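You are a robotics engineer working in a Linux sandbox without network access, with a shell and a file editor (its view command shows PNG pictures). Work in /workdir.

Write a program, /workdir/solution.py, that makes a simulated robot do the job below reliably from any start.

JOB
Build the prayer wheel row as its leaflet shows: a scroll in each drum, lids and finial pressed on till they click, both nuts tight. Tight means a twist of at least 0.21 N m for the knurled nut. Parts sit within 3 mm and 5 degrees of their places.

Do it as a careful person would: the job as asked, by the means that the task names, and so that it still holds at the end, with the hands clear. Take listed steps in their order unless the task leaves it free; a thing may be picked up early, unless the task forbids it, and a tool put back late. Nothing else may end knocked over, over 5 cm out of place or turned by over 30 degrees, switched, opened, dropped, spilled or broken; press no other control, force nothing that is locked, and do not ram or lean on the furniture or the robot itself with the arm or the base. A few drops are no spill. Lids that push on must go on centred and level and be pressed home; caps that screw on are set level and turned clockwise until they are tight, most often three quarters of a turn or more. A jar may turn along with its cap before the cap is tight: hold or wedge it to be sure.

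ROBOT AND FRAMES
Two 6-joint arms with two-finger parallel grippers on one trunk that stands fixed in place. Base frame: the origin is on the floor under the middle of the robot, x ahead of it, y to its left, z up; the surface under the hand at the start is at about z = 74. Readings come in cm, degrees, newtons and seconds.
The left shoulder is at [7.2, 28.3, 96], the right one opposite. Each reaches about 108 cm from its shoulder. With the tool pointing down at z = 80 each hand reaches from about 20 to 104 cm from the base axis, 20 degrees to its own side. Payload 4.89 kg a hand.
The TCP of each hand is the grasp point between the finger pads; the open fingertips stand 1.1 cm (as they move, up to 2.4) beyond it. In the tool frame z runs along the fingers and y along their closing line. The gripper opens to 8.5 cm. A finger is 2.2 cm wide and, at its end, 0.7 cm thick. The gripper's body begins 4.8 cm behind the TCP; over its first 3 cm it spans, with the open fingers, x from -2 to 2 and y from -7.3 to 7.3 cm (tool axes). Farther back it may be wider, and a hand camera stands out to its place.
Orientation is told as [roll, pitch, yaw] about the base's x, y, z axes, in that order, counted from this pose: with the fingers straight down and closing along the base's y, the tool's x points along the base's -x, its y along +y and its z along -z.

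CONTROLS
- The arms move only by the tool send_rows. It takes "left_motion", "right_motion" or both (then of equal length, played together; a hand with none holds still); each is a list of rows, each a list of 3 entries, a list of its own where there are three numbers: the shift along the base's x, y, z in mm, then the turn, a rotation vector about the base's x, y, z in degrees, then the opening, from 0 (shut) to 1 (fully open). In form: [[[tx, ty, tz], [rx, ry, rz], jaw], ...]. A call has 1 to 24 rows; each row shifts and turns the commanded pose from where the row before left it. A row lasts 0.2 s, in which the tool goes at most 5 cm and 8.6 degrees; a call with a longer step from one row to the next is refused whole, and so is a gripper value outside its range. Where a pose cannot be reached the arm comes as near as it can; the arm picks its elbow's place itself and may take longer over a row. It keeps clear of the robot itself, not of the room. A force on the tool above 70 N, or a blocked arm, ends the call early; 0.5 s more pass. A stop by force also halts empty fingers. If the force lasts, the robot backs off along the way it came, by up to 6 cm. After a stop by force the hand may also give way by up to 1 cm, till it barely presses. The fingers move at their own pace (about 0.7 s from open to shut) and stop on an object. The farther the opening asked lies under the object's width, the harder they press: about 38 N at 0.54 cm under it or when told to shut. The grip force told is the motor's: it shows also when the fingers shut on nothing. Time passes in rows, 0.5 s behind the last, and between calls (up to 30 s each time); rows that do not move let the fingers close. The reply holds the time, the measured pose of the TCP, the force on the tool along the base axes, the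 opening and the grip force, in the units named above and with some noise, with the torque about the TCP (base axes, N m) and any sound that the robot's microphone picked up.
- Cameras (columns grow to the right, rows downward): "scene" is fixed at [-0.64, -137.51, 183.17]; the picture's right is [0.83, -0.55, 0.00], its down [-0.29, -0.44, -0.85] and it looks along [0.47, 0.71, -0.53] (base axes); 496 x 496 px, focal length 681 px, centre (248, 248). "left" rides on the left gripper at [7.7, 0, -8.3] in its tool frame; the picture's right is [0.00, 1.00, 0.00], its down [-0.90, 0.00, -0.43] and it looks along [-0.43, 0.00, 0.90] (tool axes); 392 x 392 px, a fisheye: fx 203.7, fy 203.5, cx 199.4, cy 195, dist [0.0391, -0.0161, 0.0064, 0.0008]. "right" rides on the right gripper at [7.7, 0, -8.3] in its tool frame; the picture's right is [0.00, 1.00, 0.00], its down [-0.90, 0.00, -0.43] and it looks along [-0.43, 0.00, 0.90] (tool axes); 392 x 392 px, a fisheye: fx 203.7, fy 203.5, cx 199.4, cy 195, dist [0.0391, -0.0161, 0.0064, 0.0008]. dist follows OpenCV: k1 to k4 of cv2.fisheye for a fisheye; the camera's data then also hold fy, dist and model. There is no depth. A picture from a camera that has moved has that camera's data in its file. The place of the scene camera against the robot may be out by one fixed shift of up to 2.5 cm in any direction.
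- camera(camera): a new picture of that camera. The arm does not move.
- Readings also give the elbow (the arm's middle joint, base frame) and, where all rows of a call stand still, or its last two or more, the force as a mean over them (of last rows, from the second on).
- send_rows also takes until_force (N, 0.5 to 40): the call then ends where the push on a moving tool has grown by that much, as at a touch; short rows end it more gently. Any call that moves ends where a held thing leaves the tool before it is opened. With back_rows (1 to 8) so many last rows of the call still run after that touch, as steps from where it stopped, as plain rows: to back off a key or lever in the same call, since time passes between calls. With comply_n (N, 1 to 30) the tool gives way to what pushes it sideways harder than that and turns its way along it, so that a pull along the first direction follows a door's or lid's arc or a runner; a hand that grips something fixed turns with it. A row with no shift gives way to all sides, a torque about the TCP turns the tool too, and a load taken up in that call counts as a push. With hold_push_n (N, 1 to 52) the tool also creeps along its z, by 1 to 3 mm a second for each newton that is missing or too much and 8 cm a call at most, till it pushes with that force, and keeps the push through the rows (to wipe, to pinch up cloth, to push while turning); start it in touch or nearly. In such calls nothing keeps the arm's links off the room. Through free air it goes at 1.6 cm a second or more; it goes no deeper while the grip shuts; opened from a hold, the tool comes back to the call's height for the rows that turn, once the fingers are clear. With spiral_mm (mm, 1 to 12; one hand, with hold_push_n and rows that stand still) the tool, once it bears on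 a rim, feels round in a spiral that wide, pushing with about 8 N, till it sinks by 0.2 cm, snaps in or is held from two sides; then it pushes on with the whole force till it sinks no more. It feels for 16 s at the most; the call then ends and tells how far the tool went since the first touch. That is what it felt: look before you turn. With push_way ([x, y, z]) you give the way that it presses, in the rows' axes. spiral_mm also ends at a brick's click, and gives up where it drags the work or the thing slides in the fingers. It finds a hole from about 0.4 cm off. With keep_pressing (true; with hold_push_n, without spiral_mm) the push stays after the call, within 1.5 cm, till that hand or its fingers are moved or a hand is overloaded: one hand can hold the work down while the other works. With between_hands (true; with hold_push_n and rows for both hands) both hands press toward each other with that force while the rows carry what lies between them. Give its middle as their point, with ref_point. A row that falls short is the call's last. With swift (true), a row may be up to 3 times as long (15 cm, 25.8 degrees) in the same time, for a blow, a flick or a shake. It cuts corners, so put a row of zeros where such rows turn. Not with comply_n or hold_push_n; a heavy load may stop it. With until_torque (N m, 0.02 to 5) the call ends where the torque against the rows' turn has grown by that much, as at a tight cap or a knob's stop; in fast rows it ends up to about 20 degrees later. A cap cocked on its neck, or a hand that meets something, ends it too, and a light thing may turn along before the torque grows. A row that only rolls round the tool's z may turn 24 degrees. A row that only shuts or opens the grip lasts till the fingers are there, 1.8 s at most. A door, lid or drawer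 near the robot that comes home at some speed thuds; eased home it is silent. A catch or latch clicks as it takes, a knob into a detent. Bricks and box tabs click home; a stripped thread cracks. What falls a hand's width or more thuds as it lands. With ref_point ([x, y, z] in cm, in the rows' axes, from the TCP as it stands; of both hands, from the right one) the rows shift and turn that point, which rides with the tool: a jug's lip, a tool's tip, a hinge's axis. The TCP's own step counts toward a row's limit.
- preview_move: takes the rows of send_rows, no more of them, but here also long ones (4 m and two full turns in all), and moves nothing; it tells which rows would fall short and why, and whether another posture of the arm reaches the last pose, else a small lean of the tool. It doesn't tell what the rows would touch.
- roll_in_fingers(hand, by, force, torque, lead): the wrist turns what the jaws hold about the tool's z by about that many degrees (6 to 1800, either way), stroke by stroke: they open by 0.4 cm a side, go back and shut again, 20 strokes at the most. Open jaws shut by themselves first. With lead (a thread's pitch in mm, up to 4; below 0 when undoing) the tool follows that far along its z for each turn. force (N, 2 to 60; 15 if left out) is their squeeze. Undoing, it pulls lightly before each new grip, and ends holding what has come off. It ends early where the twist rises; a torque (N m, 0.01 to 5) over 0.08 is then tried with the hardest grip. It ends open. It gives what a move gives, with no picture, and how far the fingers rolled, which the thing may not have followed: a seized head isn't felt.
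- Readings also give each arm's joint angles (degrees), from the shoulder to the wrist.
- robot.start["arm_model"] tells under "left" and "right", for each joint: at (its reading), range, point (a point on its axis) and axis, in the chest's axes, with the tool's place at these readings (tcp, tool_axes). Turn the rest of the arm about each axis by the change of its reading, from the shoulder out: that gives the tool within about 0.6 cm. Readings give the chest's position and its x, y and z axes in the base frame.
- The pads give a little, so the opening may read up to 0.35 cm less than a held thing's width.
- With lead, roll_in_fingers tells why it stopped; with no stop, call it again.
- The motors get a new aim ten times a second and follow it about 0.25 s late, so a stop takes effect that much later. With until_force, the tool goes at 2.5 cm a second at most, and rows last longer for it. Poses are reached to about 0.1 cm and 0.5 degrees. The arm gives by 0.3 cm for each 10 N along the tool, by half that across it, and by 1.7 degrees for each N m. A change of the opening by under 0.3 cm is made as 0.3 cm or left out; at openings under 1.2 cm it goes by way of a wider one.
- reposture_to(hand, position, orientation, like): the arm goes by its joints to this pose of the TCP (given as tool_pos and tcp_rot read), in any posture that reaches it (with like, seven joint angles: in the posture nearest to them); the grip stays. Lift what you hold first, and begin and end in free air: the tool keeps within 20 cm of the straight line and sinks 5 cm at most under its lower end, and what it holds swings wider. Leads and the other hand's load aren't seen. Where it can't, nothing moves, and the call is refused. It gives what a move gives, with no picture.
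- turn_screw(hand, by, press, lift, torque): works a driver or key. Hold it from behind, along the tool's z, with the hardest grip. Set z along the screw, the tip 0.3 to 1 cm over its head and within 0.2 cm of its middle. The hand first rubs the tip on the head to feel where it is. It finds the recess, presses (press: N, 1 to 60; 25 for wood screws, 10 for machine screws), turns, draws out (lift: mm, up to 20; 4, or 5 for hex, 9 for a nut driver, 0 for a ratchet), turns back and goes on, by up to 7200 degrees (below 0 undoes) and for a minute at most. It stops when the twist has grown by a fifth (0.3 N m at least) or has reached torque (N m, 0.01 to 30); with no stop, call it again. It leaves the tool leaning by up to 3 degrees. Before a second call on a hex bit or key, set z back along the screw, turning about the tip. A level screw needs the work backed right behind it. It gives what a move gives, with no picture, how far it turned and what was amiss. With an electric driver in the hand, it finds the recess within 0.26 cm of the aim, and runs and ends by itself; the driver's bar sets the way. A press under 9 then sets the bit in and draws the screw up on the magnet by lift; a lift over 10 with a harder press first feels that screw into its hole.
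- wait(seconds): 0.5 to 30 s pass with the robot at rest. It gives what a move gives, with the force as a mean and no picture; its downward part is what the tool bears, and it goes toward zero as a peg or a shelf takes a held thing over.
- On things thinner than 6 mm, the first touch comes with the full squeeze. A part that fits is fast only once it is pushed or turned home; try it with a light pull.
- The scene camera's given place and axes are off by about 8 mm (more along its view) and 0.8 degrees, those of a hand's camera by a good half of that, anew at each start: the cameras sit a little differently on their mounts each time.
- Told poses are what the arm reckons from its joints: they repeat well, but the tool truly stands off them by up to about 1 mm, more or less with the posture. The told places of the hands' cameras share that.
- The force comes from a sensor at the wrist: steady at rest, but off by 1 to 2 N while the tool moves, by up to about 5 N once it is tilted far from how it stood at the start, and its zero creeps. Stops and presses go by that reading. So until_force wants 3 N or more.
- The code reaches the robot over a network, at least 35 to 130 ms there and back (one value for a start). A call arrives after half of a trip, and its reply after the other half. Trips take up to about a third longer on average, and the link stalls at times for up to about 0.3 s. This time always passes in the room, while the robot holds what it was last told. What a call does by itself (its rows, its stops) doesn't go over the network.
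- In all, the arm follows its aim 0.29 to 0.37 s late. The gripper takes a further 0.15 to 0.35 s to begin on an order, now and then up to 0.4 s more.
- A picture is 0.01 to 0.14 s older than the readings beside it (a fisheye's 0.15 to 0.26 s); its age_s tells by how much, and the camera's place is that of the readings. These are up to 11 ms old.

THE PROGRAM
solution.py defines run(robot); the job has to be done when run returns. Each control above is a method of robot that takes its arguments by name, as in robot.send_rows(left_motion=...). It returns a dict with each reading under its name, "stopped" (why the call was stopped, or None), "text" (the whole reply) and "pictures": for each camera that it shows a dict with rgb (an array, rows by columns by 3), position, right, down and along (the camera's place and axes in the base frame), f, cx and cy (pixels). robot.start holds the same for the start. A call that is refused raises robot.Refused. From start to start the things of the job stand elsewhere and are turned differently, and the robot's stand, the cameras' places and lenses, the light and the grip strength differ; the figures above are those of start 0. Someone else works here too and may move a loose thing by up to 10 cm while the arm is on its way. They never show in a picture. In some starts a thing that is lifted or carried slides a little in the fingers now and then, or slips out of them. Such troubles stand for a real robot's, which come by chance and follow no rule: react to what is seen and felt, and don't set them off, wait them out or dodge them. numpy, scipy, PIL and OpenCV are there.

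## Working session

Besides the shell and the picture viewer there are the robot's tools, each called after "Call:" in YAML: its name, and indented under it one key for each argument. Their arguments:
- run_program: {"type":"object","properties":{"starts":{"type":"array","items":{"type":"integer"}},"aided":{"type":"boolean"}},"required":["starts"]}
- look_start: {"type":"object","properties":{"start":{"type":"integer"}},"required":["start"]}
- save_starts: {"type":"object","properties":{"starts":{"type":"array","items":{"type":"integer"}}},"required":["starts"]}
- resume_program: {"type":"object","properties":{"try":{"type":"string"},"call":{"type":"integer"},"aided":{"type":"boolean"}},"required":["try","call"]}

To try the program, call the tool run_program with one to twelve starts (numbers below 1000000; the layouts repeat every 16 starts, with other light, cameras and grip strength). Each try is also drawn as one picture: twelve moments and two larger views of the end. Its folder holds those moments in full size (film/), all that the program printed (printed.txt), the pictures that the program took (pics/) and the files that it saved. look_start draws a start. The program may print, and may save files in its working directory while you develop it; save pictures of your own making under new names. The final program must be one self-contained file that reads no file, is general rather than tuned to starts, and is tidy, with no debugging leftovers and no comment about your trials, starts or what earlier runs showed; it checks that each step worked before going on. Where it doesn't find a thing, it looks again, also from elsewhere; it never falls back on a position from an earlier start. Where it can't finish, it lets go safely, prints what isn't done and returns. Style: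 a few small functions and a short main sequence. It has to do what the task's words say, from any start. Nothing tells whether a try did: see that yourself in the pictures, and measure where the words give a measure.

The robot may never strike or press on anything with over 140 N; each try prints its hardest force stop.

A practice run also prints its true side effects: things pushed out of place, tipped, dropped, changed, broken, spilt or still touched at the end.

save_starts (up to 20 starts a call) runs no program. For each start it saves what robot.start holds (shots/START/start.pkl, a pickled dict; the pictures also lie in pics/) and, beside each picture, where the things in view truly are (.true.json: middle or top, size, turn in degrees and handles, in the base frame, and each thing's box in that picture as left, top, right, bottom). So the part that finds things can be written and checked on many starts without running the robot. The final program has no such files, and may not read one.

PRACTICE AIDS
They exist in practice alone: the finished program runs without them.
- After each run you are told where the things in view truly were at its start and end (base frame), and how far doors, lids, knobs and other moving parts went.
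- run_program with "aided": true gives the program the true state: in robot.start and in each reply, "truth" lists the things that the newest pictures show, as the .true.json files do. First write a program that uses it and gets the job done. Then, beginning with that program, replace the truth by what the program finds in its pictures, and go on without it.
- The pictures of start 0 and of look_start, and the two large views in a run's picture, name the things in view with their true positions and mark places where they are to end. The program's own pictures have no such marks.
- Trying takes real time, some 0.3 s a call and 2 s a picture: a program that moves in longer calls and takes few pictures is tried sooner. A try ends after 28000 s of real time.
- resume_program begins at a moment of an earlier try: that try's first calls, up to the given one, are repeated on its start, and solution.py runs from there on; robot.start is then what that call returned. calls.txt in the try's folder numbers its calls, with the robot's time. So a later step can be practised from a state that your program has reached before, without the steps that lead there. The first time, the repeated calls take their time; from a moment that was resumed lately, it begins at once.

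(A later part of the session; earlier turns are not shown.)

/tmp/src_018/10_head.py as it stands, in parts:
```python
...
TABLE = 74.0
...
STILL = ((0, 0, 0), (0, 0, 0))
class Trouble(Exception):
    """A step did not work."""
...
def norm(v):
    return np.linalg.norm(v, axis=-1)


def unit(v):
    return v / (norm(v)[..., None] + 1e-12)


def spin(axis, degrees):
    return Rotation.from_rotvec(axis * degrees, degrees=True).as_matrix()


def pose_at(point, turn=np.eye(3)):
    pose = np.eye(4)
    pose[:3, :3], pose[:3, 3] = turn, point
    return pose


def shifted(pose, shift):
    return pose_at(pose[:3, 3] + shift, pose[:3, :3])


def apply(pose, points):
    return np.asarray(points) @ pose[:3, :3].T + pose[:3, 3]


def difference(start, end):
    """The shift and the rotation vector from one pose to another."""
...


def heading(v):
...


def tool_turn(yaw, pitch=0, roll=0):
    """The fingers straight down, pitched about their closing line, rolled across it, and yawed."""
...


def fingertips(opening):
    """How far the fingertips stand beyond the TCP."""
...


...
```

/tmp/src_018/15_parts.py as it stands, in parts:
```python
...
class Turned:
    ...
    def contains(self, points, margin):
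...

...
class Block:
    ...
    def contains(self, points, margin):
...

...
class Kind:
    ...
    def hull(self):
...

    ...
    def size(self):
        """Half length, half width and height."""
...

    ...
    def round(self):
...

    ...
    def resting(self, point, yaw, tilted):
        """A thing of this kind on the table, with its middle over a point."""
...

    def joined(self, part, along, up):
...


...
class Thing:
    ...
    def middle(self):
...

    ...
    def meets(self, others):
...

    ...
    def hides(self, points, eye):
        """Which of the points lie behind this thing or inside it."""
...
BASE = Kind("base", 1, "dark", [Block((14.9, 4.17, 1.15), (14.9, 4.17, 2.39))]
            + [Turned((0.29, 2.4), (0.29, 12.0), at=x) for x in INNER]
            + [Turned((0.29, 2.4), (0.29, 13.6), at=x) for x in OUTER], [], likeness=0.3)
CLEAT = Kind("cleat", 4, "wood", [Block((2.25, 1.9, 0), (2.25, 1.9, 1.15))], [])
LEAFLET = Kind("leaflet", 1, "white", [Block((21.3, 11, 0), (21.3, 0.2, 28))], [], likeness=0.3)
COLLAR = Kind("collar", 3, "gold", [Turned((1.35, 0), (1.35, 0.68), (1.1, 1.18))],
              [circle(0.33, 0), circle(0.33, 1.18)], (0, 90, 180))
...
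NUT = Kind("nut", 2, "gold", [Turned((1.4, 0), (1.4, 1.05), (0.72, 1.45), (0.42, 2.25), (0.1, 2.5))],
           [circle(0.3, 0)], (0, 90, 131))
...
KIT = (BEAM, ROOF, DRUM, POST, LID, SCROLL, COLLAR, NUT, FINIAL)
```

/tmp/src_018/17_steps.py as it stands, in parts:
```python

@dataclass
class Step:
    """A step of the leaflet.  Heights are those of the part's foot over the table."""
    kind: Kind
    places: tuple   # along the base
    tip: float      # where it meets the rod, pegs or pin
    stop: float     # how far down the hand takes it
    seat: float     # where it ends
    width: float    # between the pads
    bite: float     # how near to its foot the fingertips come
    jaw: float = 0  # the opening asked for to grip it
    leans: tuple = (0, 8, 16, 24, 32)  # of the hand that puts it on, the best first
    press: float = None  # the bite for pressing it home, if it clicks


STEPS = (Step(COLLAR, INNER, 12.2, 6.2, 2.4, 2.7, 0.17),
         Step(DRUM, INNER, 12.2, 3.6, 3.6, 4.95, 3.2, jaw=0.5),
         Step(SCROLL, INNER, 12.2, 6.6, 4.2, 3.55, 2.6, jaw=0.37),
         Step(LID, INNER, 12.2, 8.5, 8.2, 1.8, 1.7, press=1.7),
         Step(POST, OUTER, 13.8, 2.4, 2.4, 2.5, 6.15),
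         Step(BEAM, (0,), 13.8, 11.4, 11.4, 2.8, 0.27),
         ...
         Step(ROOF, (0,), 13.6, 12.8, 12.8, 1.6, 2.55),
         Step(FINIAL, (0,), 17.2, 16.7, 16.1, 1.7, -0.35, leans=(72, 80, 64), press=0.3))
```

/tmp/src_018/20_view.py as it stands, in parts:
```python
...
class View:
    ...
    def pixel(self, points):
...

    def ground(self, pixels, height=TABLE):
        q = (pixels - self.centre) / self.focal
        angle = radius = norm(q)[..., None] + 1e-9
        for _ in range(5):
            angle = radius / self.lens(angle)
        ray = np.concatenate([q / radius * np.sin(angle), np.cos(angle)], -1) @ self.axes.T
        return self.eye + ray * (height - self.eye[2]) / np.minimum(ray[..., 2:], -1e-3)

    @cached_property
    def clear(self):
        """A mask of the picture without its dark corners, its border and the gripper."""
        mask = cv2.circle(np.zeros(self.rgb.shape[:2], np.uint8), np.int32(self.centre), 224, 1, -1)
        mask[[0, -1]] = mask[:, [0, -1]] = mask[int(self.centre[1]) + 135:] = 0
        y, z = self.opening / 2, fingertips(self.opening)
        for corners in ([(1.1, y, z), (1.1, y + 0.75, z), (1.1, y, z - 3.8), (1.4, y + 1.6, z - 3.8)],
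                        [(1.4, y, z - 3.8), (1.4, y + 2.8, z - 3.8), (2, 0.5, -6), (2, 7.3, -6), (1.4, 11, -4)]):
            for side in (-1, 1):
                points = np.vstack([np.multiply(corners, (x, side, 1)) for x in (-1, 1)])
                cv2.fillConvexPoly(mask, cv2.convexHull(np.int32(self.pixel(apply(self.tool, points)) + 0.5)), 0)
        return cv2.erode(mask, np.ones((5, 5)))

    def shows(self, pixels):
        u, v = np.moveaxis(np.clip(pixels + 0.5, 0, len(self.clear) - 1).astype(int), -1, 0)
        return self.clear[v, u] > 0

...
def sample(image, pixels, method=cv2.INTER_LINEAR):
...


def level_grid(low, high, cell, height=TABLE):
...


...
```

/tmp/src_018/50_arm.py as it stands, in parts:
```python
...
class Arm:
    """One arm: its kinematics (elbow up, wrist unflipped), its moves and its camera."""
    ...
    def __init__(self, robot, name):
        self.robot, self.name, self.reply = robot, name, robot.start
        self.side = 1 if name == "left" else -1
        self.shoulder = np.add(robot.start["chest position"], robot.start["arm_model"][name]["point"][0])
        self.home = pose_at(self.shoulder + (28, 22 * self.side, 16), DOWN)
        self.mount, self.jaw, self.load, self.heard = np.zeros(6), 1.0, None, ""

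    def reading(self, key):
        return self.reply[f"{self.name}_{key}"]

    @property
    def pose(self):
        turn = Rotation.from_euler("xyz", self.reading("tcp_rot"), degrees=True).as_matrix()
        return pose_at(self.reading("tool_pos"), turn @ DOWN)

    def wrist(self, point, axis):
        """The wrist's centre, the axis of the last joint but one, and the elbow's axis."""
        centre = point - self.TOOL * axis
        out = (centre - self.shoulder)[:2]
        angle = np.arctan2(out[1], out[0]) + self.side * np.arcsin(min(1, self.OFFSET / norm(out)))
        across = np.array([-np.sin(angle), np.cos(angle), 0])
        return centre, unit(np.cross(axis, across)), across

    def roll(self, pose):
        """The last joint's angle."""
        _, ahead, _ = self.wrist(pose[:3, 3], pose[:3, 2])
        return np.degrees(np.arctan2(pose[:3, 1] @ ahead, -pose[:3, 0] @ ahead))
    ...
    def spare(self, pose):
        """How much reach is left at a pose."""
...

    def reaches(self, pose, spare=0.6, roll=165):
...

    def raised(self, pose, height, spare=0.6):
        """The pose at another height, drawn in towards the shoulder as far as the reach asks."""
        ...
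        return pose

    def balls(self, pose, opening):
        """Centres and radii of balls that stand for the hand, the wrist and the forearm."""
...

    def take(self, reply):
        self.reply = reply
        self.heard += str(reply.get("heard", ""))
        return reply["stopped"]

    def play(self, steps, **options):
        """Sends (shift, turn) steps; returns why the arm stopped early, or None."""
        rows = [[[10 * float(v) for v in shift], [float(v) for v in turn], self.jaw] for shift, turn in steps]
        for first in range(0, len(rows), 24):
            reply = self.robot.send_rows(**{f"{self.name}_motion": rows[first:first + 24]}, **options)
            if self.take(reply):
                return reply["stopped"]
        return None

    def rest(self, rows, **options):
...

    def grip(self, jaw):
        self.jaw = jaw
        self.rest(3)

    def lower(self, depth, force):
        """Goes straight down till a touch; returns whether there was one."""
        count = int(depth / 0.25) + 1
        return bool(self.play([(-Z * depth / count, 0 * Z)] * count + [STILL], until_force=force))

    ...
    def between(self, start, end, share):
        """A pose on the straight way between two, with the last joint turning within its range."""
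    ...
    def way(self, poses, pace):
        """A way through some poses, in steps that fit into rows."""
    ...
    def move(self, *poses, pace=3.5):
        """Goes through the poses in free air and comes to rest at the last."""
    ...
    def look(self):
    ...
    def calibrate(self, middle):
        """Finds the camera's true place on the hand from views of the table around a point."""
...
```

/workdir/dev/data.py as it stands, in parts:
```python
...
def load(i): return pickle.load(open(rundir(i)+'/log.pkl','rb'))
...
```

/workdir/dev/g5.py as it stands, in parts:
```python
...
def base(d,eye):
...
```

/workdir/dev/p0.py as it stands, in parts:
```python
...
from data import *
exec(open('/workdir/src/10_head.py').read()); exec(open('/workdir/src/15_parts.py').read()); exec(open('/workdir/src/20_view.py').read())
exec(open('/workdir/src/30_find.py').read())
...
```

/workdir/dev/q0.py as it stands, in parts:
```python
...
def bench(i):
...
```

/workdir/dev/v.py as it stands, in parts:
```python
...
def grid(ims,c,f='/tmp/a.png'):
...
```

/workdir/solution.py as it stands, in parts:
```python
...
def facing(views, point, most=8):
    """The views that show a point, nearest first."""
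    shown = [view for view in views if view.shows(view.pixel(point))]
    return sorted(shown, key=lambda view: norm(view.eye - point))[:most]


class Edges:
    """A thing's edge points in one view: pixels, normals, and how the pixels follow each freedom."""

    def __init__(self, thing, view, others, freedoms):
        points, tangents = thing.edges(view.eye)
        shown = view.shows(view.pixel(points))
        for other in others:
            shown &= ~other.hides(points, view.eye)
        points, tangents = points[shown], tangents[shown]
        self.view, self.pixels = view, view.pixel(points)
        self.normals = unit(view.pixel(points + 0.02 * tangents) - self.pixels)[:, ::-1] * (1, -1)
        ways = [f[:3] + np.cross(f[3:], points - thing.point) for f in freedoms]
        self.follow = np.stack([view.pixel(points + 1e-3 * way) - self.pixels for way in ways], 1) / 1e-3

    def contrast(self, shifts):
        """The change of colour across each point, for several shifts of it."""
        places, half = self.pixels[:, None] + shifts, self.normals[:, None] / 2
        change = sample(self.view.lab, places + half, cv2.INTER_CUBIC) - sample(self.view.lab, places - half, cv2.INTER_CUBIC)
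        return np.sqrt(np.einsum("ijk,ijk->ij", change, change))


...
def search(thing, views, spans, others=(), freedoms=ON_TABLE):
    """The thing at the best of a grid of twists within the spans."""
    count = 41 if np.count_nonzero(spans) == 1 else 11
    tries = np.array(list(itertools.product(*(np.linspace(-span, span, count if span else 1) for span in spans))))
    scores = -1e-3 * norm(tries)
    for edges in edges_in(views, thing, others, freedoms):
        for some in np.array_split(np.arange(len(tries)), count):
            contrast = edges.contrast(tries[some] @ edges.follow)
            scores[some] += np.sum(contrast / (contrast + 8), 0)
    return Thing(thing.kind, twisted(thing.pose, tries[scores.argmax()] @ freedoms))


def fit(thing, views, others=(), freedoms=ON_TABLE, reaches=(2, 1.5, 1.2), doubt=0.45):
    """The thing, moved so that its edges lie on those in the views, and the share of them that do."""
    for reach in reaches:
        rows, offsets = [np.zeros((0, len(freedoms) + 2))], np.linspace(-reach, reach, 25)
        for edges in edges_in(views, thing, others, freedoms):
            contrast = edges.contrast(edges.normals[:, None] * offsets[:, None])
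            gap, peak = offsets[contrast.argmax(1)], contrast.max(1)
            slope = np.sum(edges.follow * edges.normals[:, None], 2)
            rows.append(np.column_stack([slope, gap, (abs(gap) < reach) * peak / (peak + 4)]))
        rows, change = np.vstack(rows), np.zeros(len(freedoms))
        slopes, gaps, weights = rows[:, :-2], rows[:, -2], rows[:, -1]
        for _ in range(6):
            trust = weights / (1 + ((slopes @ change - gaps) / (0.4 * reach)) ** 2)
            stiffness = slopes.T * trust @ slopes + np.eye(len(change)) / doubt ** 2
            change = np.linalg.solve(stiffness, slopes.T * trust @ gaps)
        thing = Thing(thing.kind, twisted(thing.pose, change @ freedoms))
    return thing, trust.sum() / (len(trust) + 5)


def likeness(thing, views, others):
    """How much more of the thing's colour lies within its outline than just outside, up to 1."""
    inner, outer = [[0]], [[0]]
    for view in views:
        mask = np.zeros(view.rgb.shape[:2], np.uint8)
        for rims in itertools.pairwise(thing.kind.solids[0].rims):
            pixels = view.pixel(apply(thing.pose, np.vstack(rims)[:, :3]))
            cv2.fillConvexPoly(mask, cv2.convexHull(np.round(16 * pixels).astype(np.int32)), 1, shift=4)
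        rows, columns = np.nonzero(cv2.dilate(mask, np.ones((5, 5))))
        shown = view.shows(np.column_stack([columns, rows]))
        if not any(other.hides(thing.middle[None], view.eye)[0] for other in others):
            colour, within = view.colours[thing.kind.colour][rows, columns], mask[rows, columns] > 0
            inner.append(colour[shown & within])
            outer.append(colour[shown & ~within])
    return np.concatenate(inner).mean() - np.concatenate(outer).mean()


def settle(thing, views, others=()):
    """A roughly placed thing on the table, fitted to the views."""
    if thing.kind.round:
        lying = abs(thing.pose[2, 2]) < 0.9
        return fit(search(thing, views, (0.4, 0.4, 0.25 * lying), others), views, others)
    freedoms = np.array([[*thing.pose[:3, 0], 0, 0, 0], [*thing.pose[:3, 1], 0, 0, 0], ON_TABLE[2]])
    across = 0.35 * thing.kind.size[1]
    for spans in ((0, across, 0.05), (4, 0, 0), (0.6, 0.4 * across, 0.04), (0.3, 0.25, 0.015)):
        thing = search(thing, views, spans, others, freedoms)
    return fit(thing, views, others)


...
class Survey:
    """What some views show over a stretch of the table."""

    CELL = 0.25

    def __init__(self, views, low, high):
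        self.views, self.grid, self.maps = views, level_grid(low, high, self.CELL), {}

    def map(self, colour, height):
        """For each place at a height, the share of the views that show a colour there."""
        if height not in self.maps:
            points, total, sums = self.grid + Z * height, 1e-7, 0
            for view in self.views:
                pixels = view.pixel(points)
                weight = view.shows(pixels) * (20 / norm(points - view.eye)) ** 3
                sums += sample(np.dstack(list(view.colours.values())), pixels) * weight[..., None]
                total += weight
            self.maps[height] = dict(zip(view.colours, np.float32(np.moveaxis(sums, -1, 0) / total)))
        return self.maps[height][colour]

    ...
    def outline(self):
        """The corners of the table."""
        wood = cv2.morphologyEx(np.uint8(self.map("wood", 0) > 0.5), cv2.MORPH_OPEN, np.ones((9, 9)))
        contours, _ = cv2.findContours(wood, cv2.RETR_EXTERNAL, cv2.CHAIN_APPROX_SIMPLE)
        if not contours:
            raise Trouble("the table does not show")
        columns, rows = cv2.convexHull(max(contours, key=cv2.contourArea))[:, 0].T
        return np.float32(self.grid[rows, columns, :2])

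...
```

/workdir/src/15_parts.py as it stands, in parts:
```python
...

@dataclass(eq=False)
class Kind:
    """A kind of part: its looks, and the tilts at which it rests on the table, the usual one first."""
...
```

```bash
cd /workdir && cat > src/30_find.py <<'E'


# ---------------------------------------------------------------- finding things

ON_TABLE = np.eye(6)[[0, 1, 5]]


def twisted(thing, twist):
    """The thing shifted by the first half of the twist and turned about its middle by the second."""
    turn = Rotation.from_rotvec(twist[3:]).as_matrix()
    return Thing(thing.kind, pose_at(thing.middle + twist[:3], turn) @ shifted(thing.pose, -thing.middle))


def facing(views, point, most=8):
    """The views that show a point, nearest first."""
    shown = [view for view in views if view.shows(view.pixel(point))]
    return sorted(shown, key=lambda view: norm(view.eye - point))[:most]


class Edges:
    """A thing's edge points in one view: pixels, normals, and how the pixels follow each freedom."""

    def __init__(self, thing, view, others, freedoms):
        points, tangents = thing.edges(view.eye)
        shown = view.shows(view.pixel(points))
        for other in others:
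            shown &= ~other.hides(points, view.eye)
        points, tangents = points[shown], tangents[shown]
        self.view, self.pixels = view, view.pixel(points)
        self.normals = unit(view.pixel(points + 0.02 * tangents) - self.pixels)[:, ::-1] * (1, -1)
        ways = [f[:3] + np.cross(f[3:], points - thing.middle) for f in freedoms]
        self.follow = np.stack([view.pixel(points + 1e-3 * way) - self.pixels for way in ways], 1) / 1e-3

    def contrast(self, shifts):
        """The change of colour across each point, for several shifts of it."""
        places, half = self.pixels[:, None] + shifts, self.normals[:, None] / 2
        change = np.subtract(*(sample(self.view.lab, places + side, cv2.INTER_CUBIC) for side in (half, -half)))
        return np.sqrt(np.einsum("ijk,ijk->ij", change, change))


def edges_in(views, thing, others, freedoms):
    return [edges for edges in (Edges(thing, view, others, freedoms) for view in views) if len(edges.pixels)]


def search(thing, views, spans, others, freedoms=ON_TABLE):
    """The thing at the best of a grid of twists within the spans."""
    count = (41, 21, 11)[np.count_nonzero(spans) - 1]
    tries = np.array(list(itertools.product(*(np.linspace(-span, span, count if span else 1) for span in spans))))
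    scores = -1e-3 * norm(tries)
    for edges in edges_in(views, thing, others, freedoms):
        for some in np.array_split(np.arange(len(tries)), count):
            contrast = edges.contrast(tries[some] @ edges.follow)
            scores[some] += np.sum(contrast / (contrast + 8), 0)
    return twisted(thing, tries[scores.argmax()] @ freedoms)


def fit(thing, views, others, freedoms=ON_TABLE, reaches=(2, 1.5, 1.2), doubt=0.45):
    """The thing, moved so that its edges lie on those in the views, and the share of them that do."""
    for reach in reaches:
        rows, offsets = [np.zeros((0, len(freedoms) + 2))], np.linspace(-reach, reach, 25)
        for edges in edges_in(views, thing, others, freedoms):
            contrast = edges.contrast(edges.normals[:, None] * offsets[:, None])
            gap, peak = offsets[contrast.argmax(1)], contrast.max(1)
            slope = np.sum(edges.follow * edges.normals[:, None], 2)
            rows.append(np.column_stack([slope, gap, (abs(gap) < reach) * peak / (peak + 4)]))
        rows, change = np.vstack(rows), np.zeros(len(freedoms))
        slopes, gaps, weights = rows[:, :-2], rows[:, -2], rows[:, -1]
        for _ in range(6):
            trust = weights / (1 + ((slopes @ change - gaps) / (0.4 * reach)) ** 2)
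            stiffness = slopes.T * trust @ slopes + np.eye(len(change)) / doubt ** 2
            change = np.linalg.solve(stiffness, slopes.T * trust @ gaps)
        thing = twisted(thing, change @ freedoms)
    return thing, trust.sum() / (len(trust) + 5)


def silhouette(thing, view):
    """Masks of a thing's body in a view, as it is and a little wider."""
    mask = np.zeros(view.rgb.shape[:2], np.uint8)
    for rims in itertools.pairwise(thing.kind.solids[0].rims):
        pixels = view.pixel(apply(thing.pose, np.vstack(rims)[:, :3]))
        cv2.fillConvexPoly(mask, cv2.convexHull(np.round(16 * pixels).astype(np.int32)), 1, shift=4)
    return mask > 0, cv2.dilate(mask, np.ones((5, 5))) > 0


def likeness(thing, views, others):
    """How much more of the thing's colour lies within its outline than just outside, up to 1."""
    inner, outer = [[0]], [[0]]
    for view in views:
        if not any(other.hides(thing.middle[None], view.eye)[0] for other in others):
            (body, wider), colour = silhouette(thing, view), view.colours[thing.kind.colour]
            inner.append(colour[view.clear & body])
            outer.append(colour[view.clear & wider & ~body])
    return np.concatenate(inner).mean() - np.concatenate(outer).mean()


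def has_slid(load, before, after):
    """Whether a held thing stands elsewhere in the second of two views from its hand."""
    _, mask = silhouette(Thing(load.kind, before.tool @ load.pose), before)
    match = cv2.matchTemplate(np.pad(after.relief, 20), before.relief * mask, cv2.TM_CCORR)
    return match[19:22, 19:22].max() < 0.85 * match.max()


def settle(thing, views, others):
    """A roughly placed thing on the table, fitted to the views."""
    if thing.kind.round:
        return fit(search(thing, views, (0.4, 0.4, 0.25) if thing.tilt % 180 else (0.7, 0.7, 0), others), views, others)
    freedoms = np.array([[*thing.pose[:3, 0], 0, 0, 0], [*thing.pose[:3, 1], 0, 0, 0], ON_TABLE[2]])
    across = 0.35 * thing.kind.size[1]
    for spans in ((0, across, 0.05), (4, 0, 0), (0.6, 0.4 * across, 0.04), (0.3, 0.25, 0.015)):
        thing = search(thing, views, spans, others, freedoms)
    return fit(thing, views, others)


def confirm(guesses, views, known, strictness=1.0):
    """The guesses that the views bear out, fitted to them; best first."""
    rated, found = [], []
    for guess in guesses:
        shown, least = facing(views, guess.middle), strictness * guess.kind.likeness
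        if likeness(guess, shown, known) > 0.6 * least:
            thing, share = settle(guess, shown, known)
            if share > 0.15 and likeness(thing, shown, known) > least:
                rated.append((share + likeness(thing, shown, known), thing))
    for _, thing in sorted(rated, key=lambda pair: -pair[0]):
        if not thing.meets(known + found):
            found.append(thing)
    return found


def within(outline, point, margin):
    return cv2.pointPolygonTest(outline, (float(point[0]), float(point[1])), True) > margin


class Survey:
    """What some views show over a stretch of the table."""

    CELL = 0.25

    def __init__(self, views, low, high, outline):
        self.views, self.grid, self.maps = views, level_grid(low, high, self.CELL), {}
        self.outline = self.table_corners() if outline is None else outline

    def map(self, colour, height):
        """For each place at a height, the share of the views that show a colour there."""
        if height not in self.maps:
            points, total, sums = self.grid + Z * height, 1e-7, 0
            for view in self.views:
                pixels = view.pixel(points)
                weight = view.shows(pixels) * (20 / norm(points - view.eye)) ** 3
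                sums += sample(np.dstack(list(view.colours.values())), pixels) * weight[..., None]
                total += weight
            self.maps[height] = dict(zip(view.colours, np.float32(np.moveaxis(sums, -1, 0) / total)))
        return self.maps[height][colour]

    def table_corners(self):
        wood = cv2.morphologyEx(np.uint8(self.map("wood", 0) > 0.5), cv2.MORPH_OPEN, np.ones((9, 9)))
        contours, _ = cv2.findContours(wood, cv2.RETR_EXTERNAL, cv2.CHAIN_APPROX_SIMPLE)
        if not contours:
            raise Trouble("the table does not show")
        columns, rows = cv2.convexHull(max(contours, key=cv2.contourArea))[:, 0].T
        return np.float32(self.grid[rows, columns, :2])

    def guesses(self, kind, tilt, known):
        """Things of a kind, resting at a tilt, where the maps look like their sections; best first."""
        things = [kind.resting((0, 0), yaw, tilt) for yaw in kind.yaws(tilt, 20 if kind.round else 4)]
        body = apply(things[0].pose, np.vstack(kind.solids[0].rims)[:, :3]) - Z * TABLE
        reach = np.ceil(norm(body[:, :2]).max()) + 1
        patch = level_grid((-reach, -reach), (reach + 0.01, reach + 0.01), self.CELL)
        heights = [h for h in (0.8, 2.2, 4.5, 8) if body[:, 2].min() < h < body[:, 2].max()][::2 - kind.round]
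        scores = np.zeros((len(things), *self.grid.shape[:2]), np.float32)
        for (score, thing), height in itertools.product(zip(scores, things), heights):
            inside, wider = (thing.contains(patch + Z * height, margin) for margin in (0, 0.7))
            kernel = inside / inside.sum() - 0.7 * (wider & ~inside) / (wider & ~inside).sum()
            score += cv2.filter2D(self.map(kind.colour, height), -1, kernel, borderType=cv2.BORDER_CONSTANT)
        best = scores.max(0) / len(heights)
        peaks = zip(*np.nonzero((best == cv2.dilate(best, np.ones((13, 13)))) & (best > 0.25)))
        guesses = (Thing(kind, shifted(things[scores[:, r, c].argmax()].pose, self.grid[r, c] - Z * TABLE))
                   for r, c in sorted(peaks, key=lambda peak: -best[peak]))
        return [thing for thing in guesses
                if within(self.outline, thing.middle, min(kind.size[1], 4)) and not thing.meets(known)]

    def find(self, kind, known):
        """The things of a kind that rest in their usual way, apart from the known things; best first."""
        def is_nut(thing):
            views = facing(self.views, thing.middle)
            return settle(Thing(NUT, thing.pose), views, known)[1] > fit(thing, views, known)[1] - 0.05

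        found = confirm(self.guesses(kind, kind.tilts[0], known)[:kind.count + 12], self.views, known)
        return [thing for thing in found if kind is not COLLAR or not is_nut(thing)]

    def find_fallen(self, kind, known, strictness):
        """The things of a kind that rest in any way, apart from the known things; best first."""
        places, guesses = [], [guess for tilt in kind.tilts for guess in self.guesses(kind, tilt, known)[:5]]
        for guess in guesses:
            if kind.round and all(norm((guess.middle - place)[:2]) > 1 for place in places):
                places.append(guess.middle)
        for place, tilt in itertools.product(places, kind.tilts):
            views, span = facing(self.views, place, 4), 0.5 * kind.size[0] + 0.3
            things = [search(kind.resting(place, yaw, tilt), views, (span, span, 0), known)
                      for yaw in kind.yaws(tilt, 15)]
            guesses += sorted(things, key=lambda thing: -likeness(thing, views, known))[:6]
        return confirm(guesses, self.views, known, strictness)
E
python - <<'E'
p='/workdir/src/20_view.py'; s=open(p).read()
s=s.replace("        return cv2.erode(mask, np.ones((5, 5)))","        return cv2.erode(mask, np.ones((5, 5))) > 0")
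s=s.replace("        return self.clear[v, u] > 0","        return self.clear[v, u]")
s=s.replace('''    @cached_property
    def colours(self):''','''    @cached_property
    def relief(self):
        """The picture's edges, as they stand out from their surroundings."""
        contrast = norm(np.dstack(np.gradient(self.lab, axis=(0, 1))))
        contrast /= contrast + 4
        return (contrast - cv2.GaussianBlur(contrast, (0, 0), 4)) * self.clear

    @cached_property
    def colours(self):''')
open(p,'w').write(s)

p='/workdir/src/50_arm.py'; s=open(p).read()
s=s.replace('''        self.mount, self.jaw, self.load, self.heard = np.zeros(6), 1.0, None, ""
''','''        self.mount, self.jaw, self.load, self.clicks = np.zeros(6), 1.0, None, 0
''')
s=s.replace('''    def take(self, reply):
        self.reply = reply
        self.heard += str(reply.get("heard", ""))
        return reply["stopped"]
''','''    def order(self, control, **arguments):
        """Calls a control that moves this arm; returns why it stopped early, or None."""
        try:
            self.reply = getattr(self.robot, control)(**arguments)
        except self.robot.Refused as refusal:
            raise Trouble(f"{control} was refused ({refusal})") from refusal
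        self.clicks += any(sound in str(self.reply.get("heard")) for sound in ("snap", "click"))
        return self.reply["stopped"]
''')
s=s.replace('''            reply = self.robot.send_rows(**{f"{self.name}_motion": rows[first:first + 24]}, **options)
            if self.take(reply):
                return reply["stopped"]
''','''            if stopped := self.order("send_rows", **{f"{self.name}_motion": rows[first:first + 24]}, **options):
                return stopped
''')
s=s.replace('''        count = int(depth / 0.25) + 1
        return bool(self.play([(-Z * depth / count, 0 * Z)] * count + [STILL], until_force=force))''','''        count = int(np.ceil(depth / 0.25))
        return count > 0 and bool(self.play([(-Z * depth / count, 0 * Z)] * count + [STILL], until_force=force))''')
s=s.replace('''    def grip(self, jaw):''','''    @property
    def holding(self):
        return self.load is not None and self.opening > 8.5 * self.jaw + 0.2

    @property
    def carried(self):
        return Thing(self.load.kind, self.pose @ self.load.pose)

    def grip(self, jaw):''')
open(p,'w').write(s)

p='/workdir/src/17_steps.py'; s=open(p).read()
s=s.replace("@dataclass\nclass Step","@dataclass(eq=False)\nclass Step")
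s=s.replace("    press: float = None  # the bite for pressing it home, if it clicks","    press: float = 0  # how far over its foot the fingertips press it home, if it clicks")
s=s.replace("leans=(72, 80, 64), press=0.3))","leans=(72, 80, 64), press=3.5))")
open(p,'w').write(s)
E
cat > src/60_plan.py <<'E'


# ---------------------------------------------------------------- planning

GAPE = 1.3  # how much wider than a part the fingers open
LOOK = 7.0  # how far over a part the hand stops to look


class Room:
    """The room that is left to one arm between the things and the other arm."""

    def __init__(self, arm, things, other_arm):
        self.arm = arm
        self.tree = cKDTree(np.vstack([0 * Z] + [apply(thing.pose, thing.kind.skin) for thing in things]))
        self.others = other_arm.balls(other_arm.home, 8.5)

    def clearance(self, pose, opening, load=None):
        """The smallest gap at a pose, as a multiple of the gap that is needed."""
        centres, radii = self.arm.balls(pose, opening)
        gaps = np.minimum(self.tree.query(centres, distance_upper_bound=12)[0],
                          np.where(radii > 0.5, centres[:, 2] - TABLE, 99))
        gaps = np.minimum(gaps, (cdist(centres, self.others[0]) - self.others[1] - 3).min(1))
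        least = np.min((gaps - radii) / (0.25 + 0.15 * radii))
        if load is not None:
            least = min(least, self.tree.query(apply(pose @ load.pose, load.kind.hull[::3]))[0].min() / 0.6)
        return least

    def best(self, poses, opening, rise=LOOK):
        """The cost and the pose of the best of some poses to come down to from so far above."""
        best = np.inf, None
        for pose in poses:
            if self.arm.reaches(pose) and self.arm.reaches(shifted(pose, Z * rise)):
                least = 4
                for height in np.linspace(0, 1, 5) ** 1.5 * rise:
                    least = min(least, self.clearance(shifted(pose, Z * height), opening))
                    if least < 1:
                        break
                cost = 2 / least + abs(self.arm.roll(pose)) / 900 + 0.4 / self.arm.spare(pose)
                if least >= 1 and cost < best[0]:
                    best = cost, pose
        return best

    def allows(self, pose, opening):
        return opening <= 8.5 and self.best([pose], opening)[1] is not None

    def route(self, goal):
        """Poses that lead over the things to a goal."""
        arm, start, routes = self.arm, self.arm.pose, []
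        hang = max(2.5, start[2, 3] - apply(arm.carried.pose, arm.load.kind.hull)[:, 2].min()) if arm.load else 2.5
        for extra, back in itertools.product((0, 5, 12), (0, 12, 25)):
            height = max(start[2, 3], goal[2, 3], TABLE + 17 + hang + extra)
            up, over = arm.raised(start, height), arm.raised(goal, height)
            via = [shifted(pose, -X * back) for pose in (up, over) if back and pose[0, 3] - back > 40]
            least = min(self.clearance(pose, arm.opening, arm.load) if arm.reaches(pose, 0, 170) else 0
                        for pose in arm.way([up, *via, over], 3.5))
            routes.append((least, [up, *via, over, goal]))
            if least > 3:
                break
        least, poses = max(routes, key=lambda route: route[0])
        if least < 0.7:
            raise Trouble(f"there is no free way for the {arm.name} arm")
        return poses


def grip_on(step, pitch, bite=None):
    """The tool's pose in a part's frame, closing along its y, with the pads' lower corner near its axis."""
    turn, side = tool_turn(0, pitch), np.clip(-pitch / 15, -1, 1) * 0.55
    height = (bite or step.bite) + (1.1 - abs(side)) * abs(np.sin(np.radians(pitch)))
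    return pose_at(Z * height - turn @ (side, 0, fingertips(step.width)), turn)


def level(tool):
    """Whether the fingers' closing line is level."""
    return abs(tool[2, 1]) < 0.05


def off_table(tool, width):
    """The tool's pose, raised as far as the fingertips need."""
    tips = np.array([(x, y * width / 2, fingertips(width)) for x in (-1.1, 1.1) for y in (-1, 1)])
    return shifted(tool, Z * max(0, TABLE + 0.15 - apply(tool, tips)[:, 2].min()))


def turned_round(kind, pose, grip):
    """The tool's poses for all the ways in which a part can be turned without it showing."""
    return [pose @ pose_at(0 * Z, spin(Z, yaw)) @ grip for yaw in range(0, 360, 10 if kind.round else 180)]


def grasps(step, thing, pitch):
    """The poses in which the tool can take a thing from the table to put it on."""
    poses = [pose for pose in turned_round(step.kind, thing.pose, grip_on(step, pitch)) if level(pose)]
    if not step.kind.round:
        pads = Z * (fingertips(step.width) - 0.5)
        poses += [pose @ pose_at(pads, spin(X, roll)) @ pose_at(-pads) for pose in poses for roll in (-10, 10)]
    return [off_table(pose, step.width) for pose in poses if pose[2, 2] < -0.55]


def waist_grasp(thing, skew, lean, roll):
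    """The tool's pose and the width between the pads for taking a fallen thing round its waist."""
    waist = apply(thing.pose, thing.kind.waist)
    turn = spin(Z, skew + heading(thing.pose[:, 1]) - 90) @ spin(Y, lean) @ tool_turn(roll)
    across = (apply(thing.pose, thing.kind.hull) - waist) @ turn[:, 1]
    width = np.ptp(across)
    tool = pose_at(waist + turn @ (0, across.min() + width / 2, 0.8 - fingertips(width)), turn)
    return off_table(tool, width), width


@dataclass
class Plan:
    step: Step
    arm: Arm
    thing: Thing
    width: float
    pick: np.ndarray
    put: np.ndarray
    place: float = None  # none if the thing is only set down elsewhere


class Planner:
    """Chooses arm, part, grasp and place for a step."""

    SWING = 105  # how far a part can be turned between lifting it and setting it down

    def __init__(self, bench, step):
        self.bench, self.step, self.kind = bench, step, step.kind
        self.room, self.pick, self.put = cache(bench.room), cache(self.pick), cache(self.put)
        self.destinations = cache(self.destinations)

    def pick(self, arm, thing, pitch):
        poses, room = list(filter(self.bench.untried, grasps(self.step, thing, pitch))), self.room(arm, thing)
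        cost, pose = room.best(filter(level, poses), self.step.width + GAPE)
        if pose is None:
            cost, pose = room.best(itertools.filterfalse(level, poses), self.step.width + GAPE)
            cost += 1
        return cost, pose

    def put(self, arm, place, pitch):
        step = self.step
        poses = turned_round(step.kind, self.bench.at(place, step.stop + 0.2), grip_on(step, pitch))
        return self.room(arm).best(poses, step.width + GAPE, step.tip - step.stop + 2)

    def direct(self, things):
        """The best plan that takes one of the things straight to one of the open places."""
        best, step = (np.inf, None), self.step
        things, places = [thing for thing in things if thing.tilt == self.kind.tilts[0]], self.bench.todo[self.kind]
        for lean, sign, arm, thing, place in itertools.product(step.leans, (1, -1), self.bench.arms, things, places):
            cost, pitch = step.leans.index(lean) / 2, sign * lean
            if cost + 1.1 < best[0] and self.pick(arm, thing, pitch)[0] < best[0]:
                (here, pick), (there, put) = self.pick(arm, thing, pitch), self.put(arm, place, pitch)
                if cost + here + there < best[0]:
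                    best = cost + here + there, Plan(step, arm, thing, step.width, pick, put, place)
        return best[1]

    def holds(self, thing, turn):
        """Yields (arm, pick, width, grip) for lifting a thing that is to be tilted back by so much."""
        leans, arms = sorted(range(-64, 65, 4), key=lambda lean: abs(lean - turn / 2)), self.bench.arms
        if thing.tilt == turn == 0:
            for lean, arm in itertools.product(leans, arms):
                if (pick := self.pick(arm, thing, lean)[1]) is not None:
                    yield arm, pick, self.step.width, np.linalg.inv(thing.pose) @ pick
            return
        alike = [thing] if thing.tilt % 180 else [self.kind.resting(thing.middle, yaw, thing.tilt)
                                                  for yaw in range(0, 360, 15)]
        skews = sorted(range(-90, 90, 15), key=abs) if thing.tilt % 180 and not turn else [0]
        for skew, lean, twin, roll in itertools.product(skews, leans, alike, (0, 180)):
            pick, width = waist_grasp(twin, skew, lean, roll)
            for arm in arms:
                if abs(lean - turn) < 65 and self.bench.untried(pick) and self.room(arm, thing).allows(pick, width + GAPE):
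                    yield arm, pick, width, np.linalg.inv(twin.pose) @ pick

    def destinations(self, thing, tilt):
        """Some handy places, as (point, yaw), for a thing that is to rest at a tilt."""
        yaws = (180, 150, 210) if tilt % 180 else (0,) if self.kind.round else (90, 0)
        handy = ((point, yaw) for point, yaw in self.bench.free_spots(thing, yaws, tilt)
                 if tilt != self.kind.tilts[0] or self.direct([self.kind.resting(point, yaw, tilt)]))
        return list(itertools.islice(handy, 10))

    def fetch(self, thing):
        """A plan that sets a thing down in a handier place, as near to its usual way of resting as can be."""
        kind = self.kind
        tilts = sorted(kind.tilts, key=lambda tilt: abs(tilt - kind.tilts[0]))
        for tilt in tilts[:tilts.index(thing.tilt) + 1]:
            turn = np.clip(thing.tilt - tilt, -self.SWING, self.SWING)
            spins = range(0, 360, 360 if tilt % 180 else 15 if kind.round else 180)
            for arm, pick, width, grip in self.holds(thing, turn) if thing.tilt - turn < tilt + 30 else ():
                for point, yaw in self.destinations(thing, tilt):
                    puts = (kind.resting(point, yaw + extra, thing.tilt - turn).pose @ grip for extra in spins)
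                    _, put = self.room(arm, thing).best((off_table(put, width) for put in puts), width + GAPE)
                    if put is not None:
                        return Plan(self.step, arm, thing, width, pick, put)
        return None


def plan_to_build(bench, step):
    """The next plan for a step: put a part on, else fetch one, else move a neighbour out of its way."""
    if not bench.todo[step.kind]:
        return None
    planner, things = Planner(bench, step), bench.parts(step.kind)
    if plan := planner.direct(things):
        return plan
    for thing in things + [other for thing in things for other in bench.neighbours(thing)]:
        if plan := Planner(bench, next(each for each in STEPS if each.kind is thing.kind)).fetch(thing):
            return plan
    raise Trouble(f"no {step.kind.name} can be {'reached' if things else 'found'}")


def plan_to_lay_out(bench, step):
    """A plan that moves a part now, if the row that is built before it would be in the way of taking it."""
    later, things = copy.copy(bench), bench.parts(step.kind)
    later.loose = things
    for earlier in STEPS[:STEPS.index(step)]:
        for place in earlier.places:
            later.base = Thing(later.base.kind.joined(earlier.kind, place, earlier.seat), later.base.pose)
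    return Planner(bench, step).fetch(things[0]) if things and not Planner(later, step).direct(things) else None
E
cat > src/70_bench.py <<'E'


# ---------------------------------------------------------------- the table and what is on it

LOOKOUTS = (((12, 14, 0), (12, 44, 0), (34, 44, 140), (34, 14, 130)),
            ((0, 32, 60), (22, 56, 100), (30, 30, 40), (22, 0, 90)))


class Bench:
    """The two arms and what they know of the things on the table."""

    def __init__(self, robot):
        self.arms = [Arm(robot, "left"), Arm(robot, "right")]
        self.middle = np.mean([arm.pose[:3, 3] for arm in self.arms], 0) * (1, 1, 0) + Z * TABLE
        self.base, self.table, self.fixed, self.loose = None, None, [], []
        self.todo = {step.kind: list(step.places) for step in STEPS}
        self.last_seen = self.middle  # where the part that was handled last was
        self.fresh = []               # parts that have just been seen from close by
        self.failed = []              # tool poses in which a grip has failed
        self.doubts = []

    @property
    def things(self):
        return [self.base] * bool(self.base) + self.fixed + self.loose

    def parts(self, kind):
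        return [thing for thing in self.loose if thing.kind is kind]

    def missing(self, kind):
        return len(self.todo[kind]) - len(self.parts(kind))

    def neighbours(self, thing):
        """The loose things close to a thing, nearest first."""
        gaps = {other: norm(apply(other.pose, other.kind.hull) - thing.middle).min() for other in self.loose}
        return [other for other in sorted(gaps, key=gaps.get) if other is not thing and gaps[other] < 7]

    def untried(self, tool):
        return all(np.any(norm(np.array(difference(tool, other))) > (1.5, 7)) for other in self.failed)

    def at(self, place, height):
        return self.base.pose @ pose_at((place, 0, height))

    def room(self, arm, apart=None):
        other, = (other for other in self.arms if other is not arm)
        return Room(arm, [thing for thing in self.things if thing is not apart], other)

    def free_spots(self, thing, yaws, tilt):
        """Yields (point, yaw) where a thing has room to rest, the handiest for both arms first."""
        tree, kind = self.room(self.arms[0], thing).tree, thing.kind
        spots = level_grid((40, -50), (self.base.point[0] - 8, 50), 3).reshape(-1, 3)
        costs = norm(spots - (60, 0, TABLE)) / 6 - np.minimum(tree.query(spots + Z)[0], 10)
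        for point, yaw in itertools.product(spots[np.argsort(costs)], yaws):
            free = tree.query(apply(kind.resting(point, yaw, tilt).pose, kind.hull))[0].min() > 2.5
            if free and within(self.table, point, kind.size[0] + 6):
                yield point, yaw

    def park(self, arm):
        if norm(arm.pose[:3, 3] - arm.home[:3, 3]) > 2:
            arm.move(*self.room(arm).route(arm.home))

    def travel(self, arm, goal):
        """Takes a hand over the things to a goal, with the other hand out of the way."""
        for other in self.arms:
            if other is not arm:
                self.park(other)
        arm.move(*self.room(arm).route(goal))

    def survey(self, views, lookouts):
        """Adds views of the whole table to the given ones."""
        for arm, (x, y, yaw) in itertools.product(self.arms, lookouts):
            arm.jaw = 1.0
            pose = arm.raised(pose_at(self.middle + (x, y * arm.side, 0), tool_turn(-yaw * arm.side)), TABLE + 28)
            if arm.reaches(pose, 0):
                self.travel(arm, pose)
                views.append(arm.look())
        return Survey(views, self.middle[:2] - (25, 80), self.middle[:2] + (72, 80), self.table)

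    def take_stock(self):
        """Calibrates the cameras and finds the base, the leaflet and the parts."""
        views = []
        for arm in self.arms:
            self.travel(arm, arm.raised(arm.pose, TABLE + 28))
            views += arm.calibrate(self.middle + (10, 22 * arm.side, 0))
        for lookouts in LOOKOUTS:
            survey = self.survey(views, lookouts)
            if self.base is None:
                self.find_base(survey)
            for kind in filter(self.missing, KIT):
                self.loose += survey.find(kind, self.things)[:self.missing(kind)]
            if self.base and not any(map(self.missing, KIT)):
                return
        if self.base is None:
            raise Trouble("the base or its leaflet is not to be seen")

    def find_base(self, survey):
        bases = survey.find(BASE, [])[:1]
        leaflets = survey.find(LEAFLET, bases)[:1]
        if bases and leaflets:
            self.base, self.table = bases[0], survey.outline
            self.fixed = leaflets + [Thing(CLEAT, self.base.pose @ pose_at((x, y, 0)))
                                     for x in (-14.35, 14.35) for y in (-3.9, 3.9)]

    def viewpoints(self, arm, point):
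        """The tool's poses for slanting views of a point on the table, with nothing in between."""
        room, poses = self.room(arm), []
        for yaw in range(-135, 136, 15):
            for offset, pitch in (((-6, 0, 12), -20), ((-5, 0, 19), -10), ((0, 0, 15), 15)):
                pose = pose_at(point, spin(Z, yaw)) @ pose_at(offset, tool_turn(0, pitch))
                hidden = any(thing.hides(point[None] + 2 * Z, apply(pose, CAMERA))[0] for thing in self.things)
                if (pitch > 0 or not hidden) and room.allows(pose, 8.5):
                    poses.append(pose)
                    break
        return poses

    def inspect(self, point, kind):
        """Looks at a place from three sides and finds missing parts of a kind there, however they rest."""
        point = point * (1, 1, 0) + Z * TABLE
        choices = {arm: self.viewpoints(arm, point) for arm in self.arms}
        arm = max(choices, key=lambda arm: min(len(choices[arm]), 12) - norm(arm.pose[:3, 3] - point) / 20)
        poses, views, arm.jaw = choices[arm], [], 1.0
        for pose in poses[::max(1, (len(poses) - 1) // 2)][:3]:
            self.travel(arm, pose)
            views.append(arm.look())
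        if views:
            self.loose = [thing for thing in self.loose if norm(thing.middle - point) > 9 or likeness(
                thing, facing(views, thing.middle), [other for other in self.things if other is not thing]) > 0.25]
            survey = Survey(views, point[:2] - 13, point[:2] + 13, self.table)
            for each in sorted(filter(self.missing, KIT), key=lambda each: each is not kind):
                self.fresh = survey.find_fallen(each, self.things, 0.9)[:self.missing(each)] + self.fresh
                self.loose += [thing for thing in self.fresh[:1] if thing not in self.loose]

    def find_missing(self, kind):
        """Looks for the missing parts of a kind where one was last seen, then all over the table."""
        self.inspect(self.last_seen, kind)
        views = []
        for lookouts in LOOKOUTS:
            suspects = self.survey(views, lookouts).find_fallen(kind, self.things, 0.5) if self.missing(kind) else []
            for suspect in suspects[:3]:
                if self.missing(kind):
                    self.inspect(suspect.middle, kind)
E
```

```text
(no output)
```

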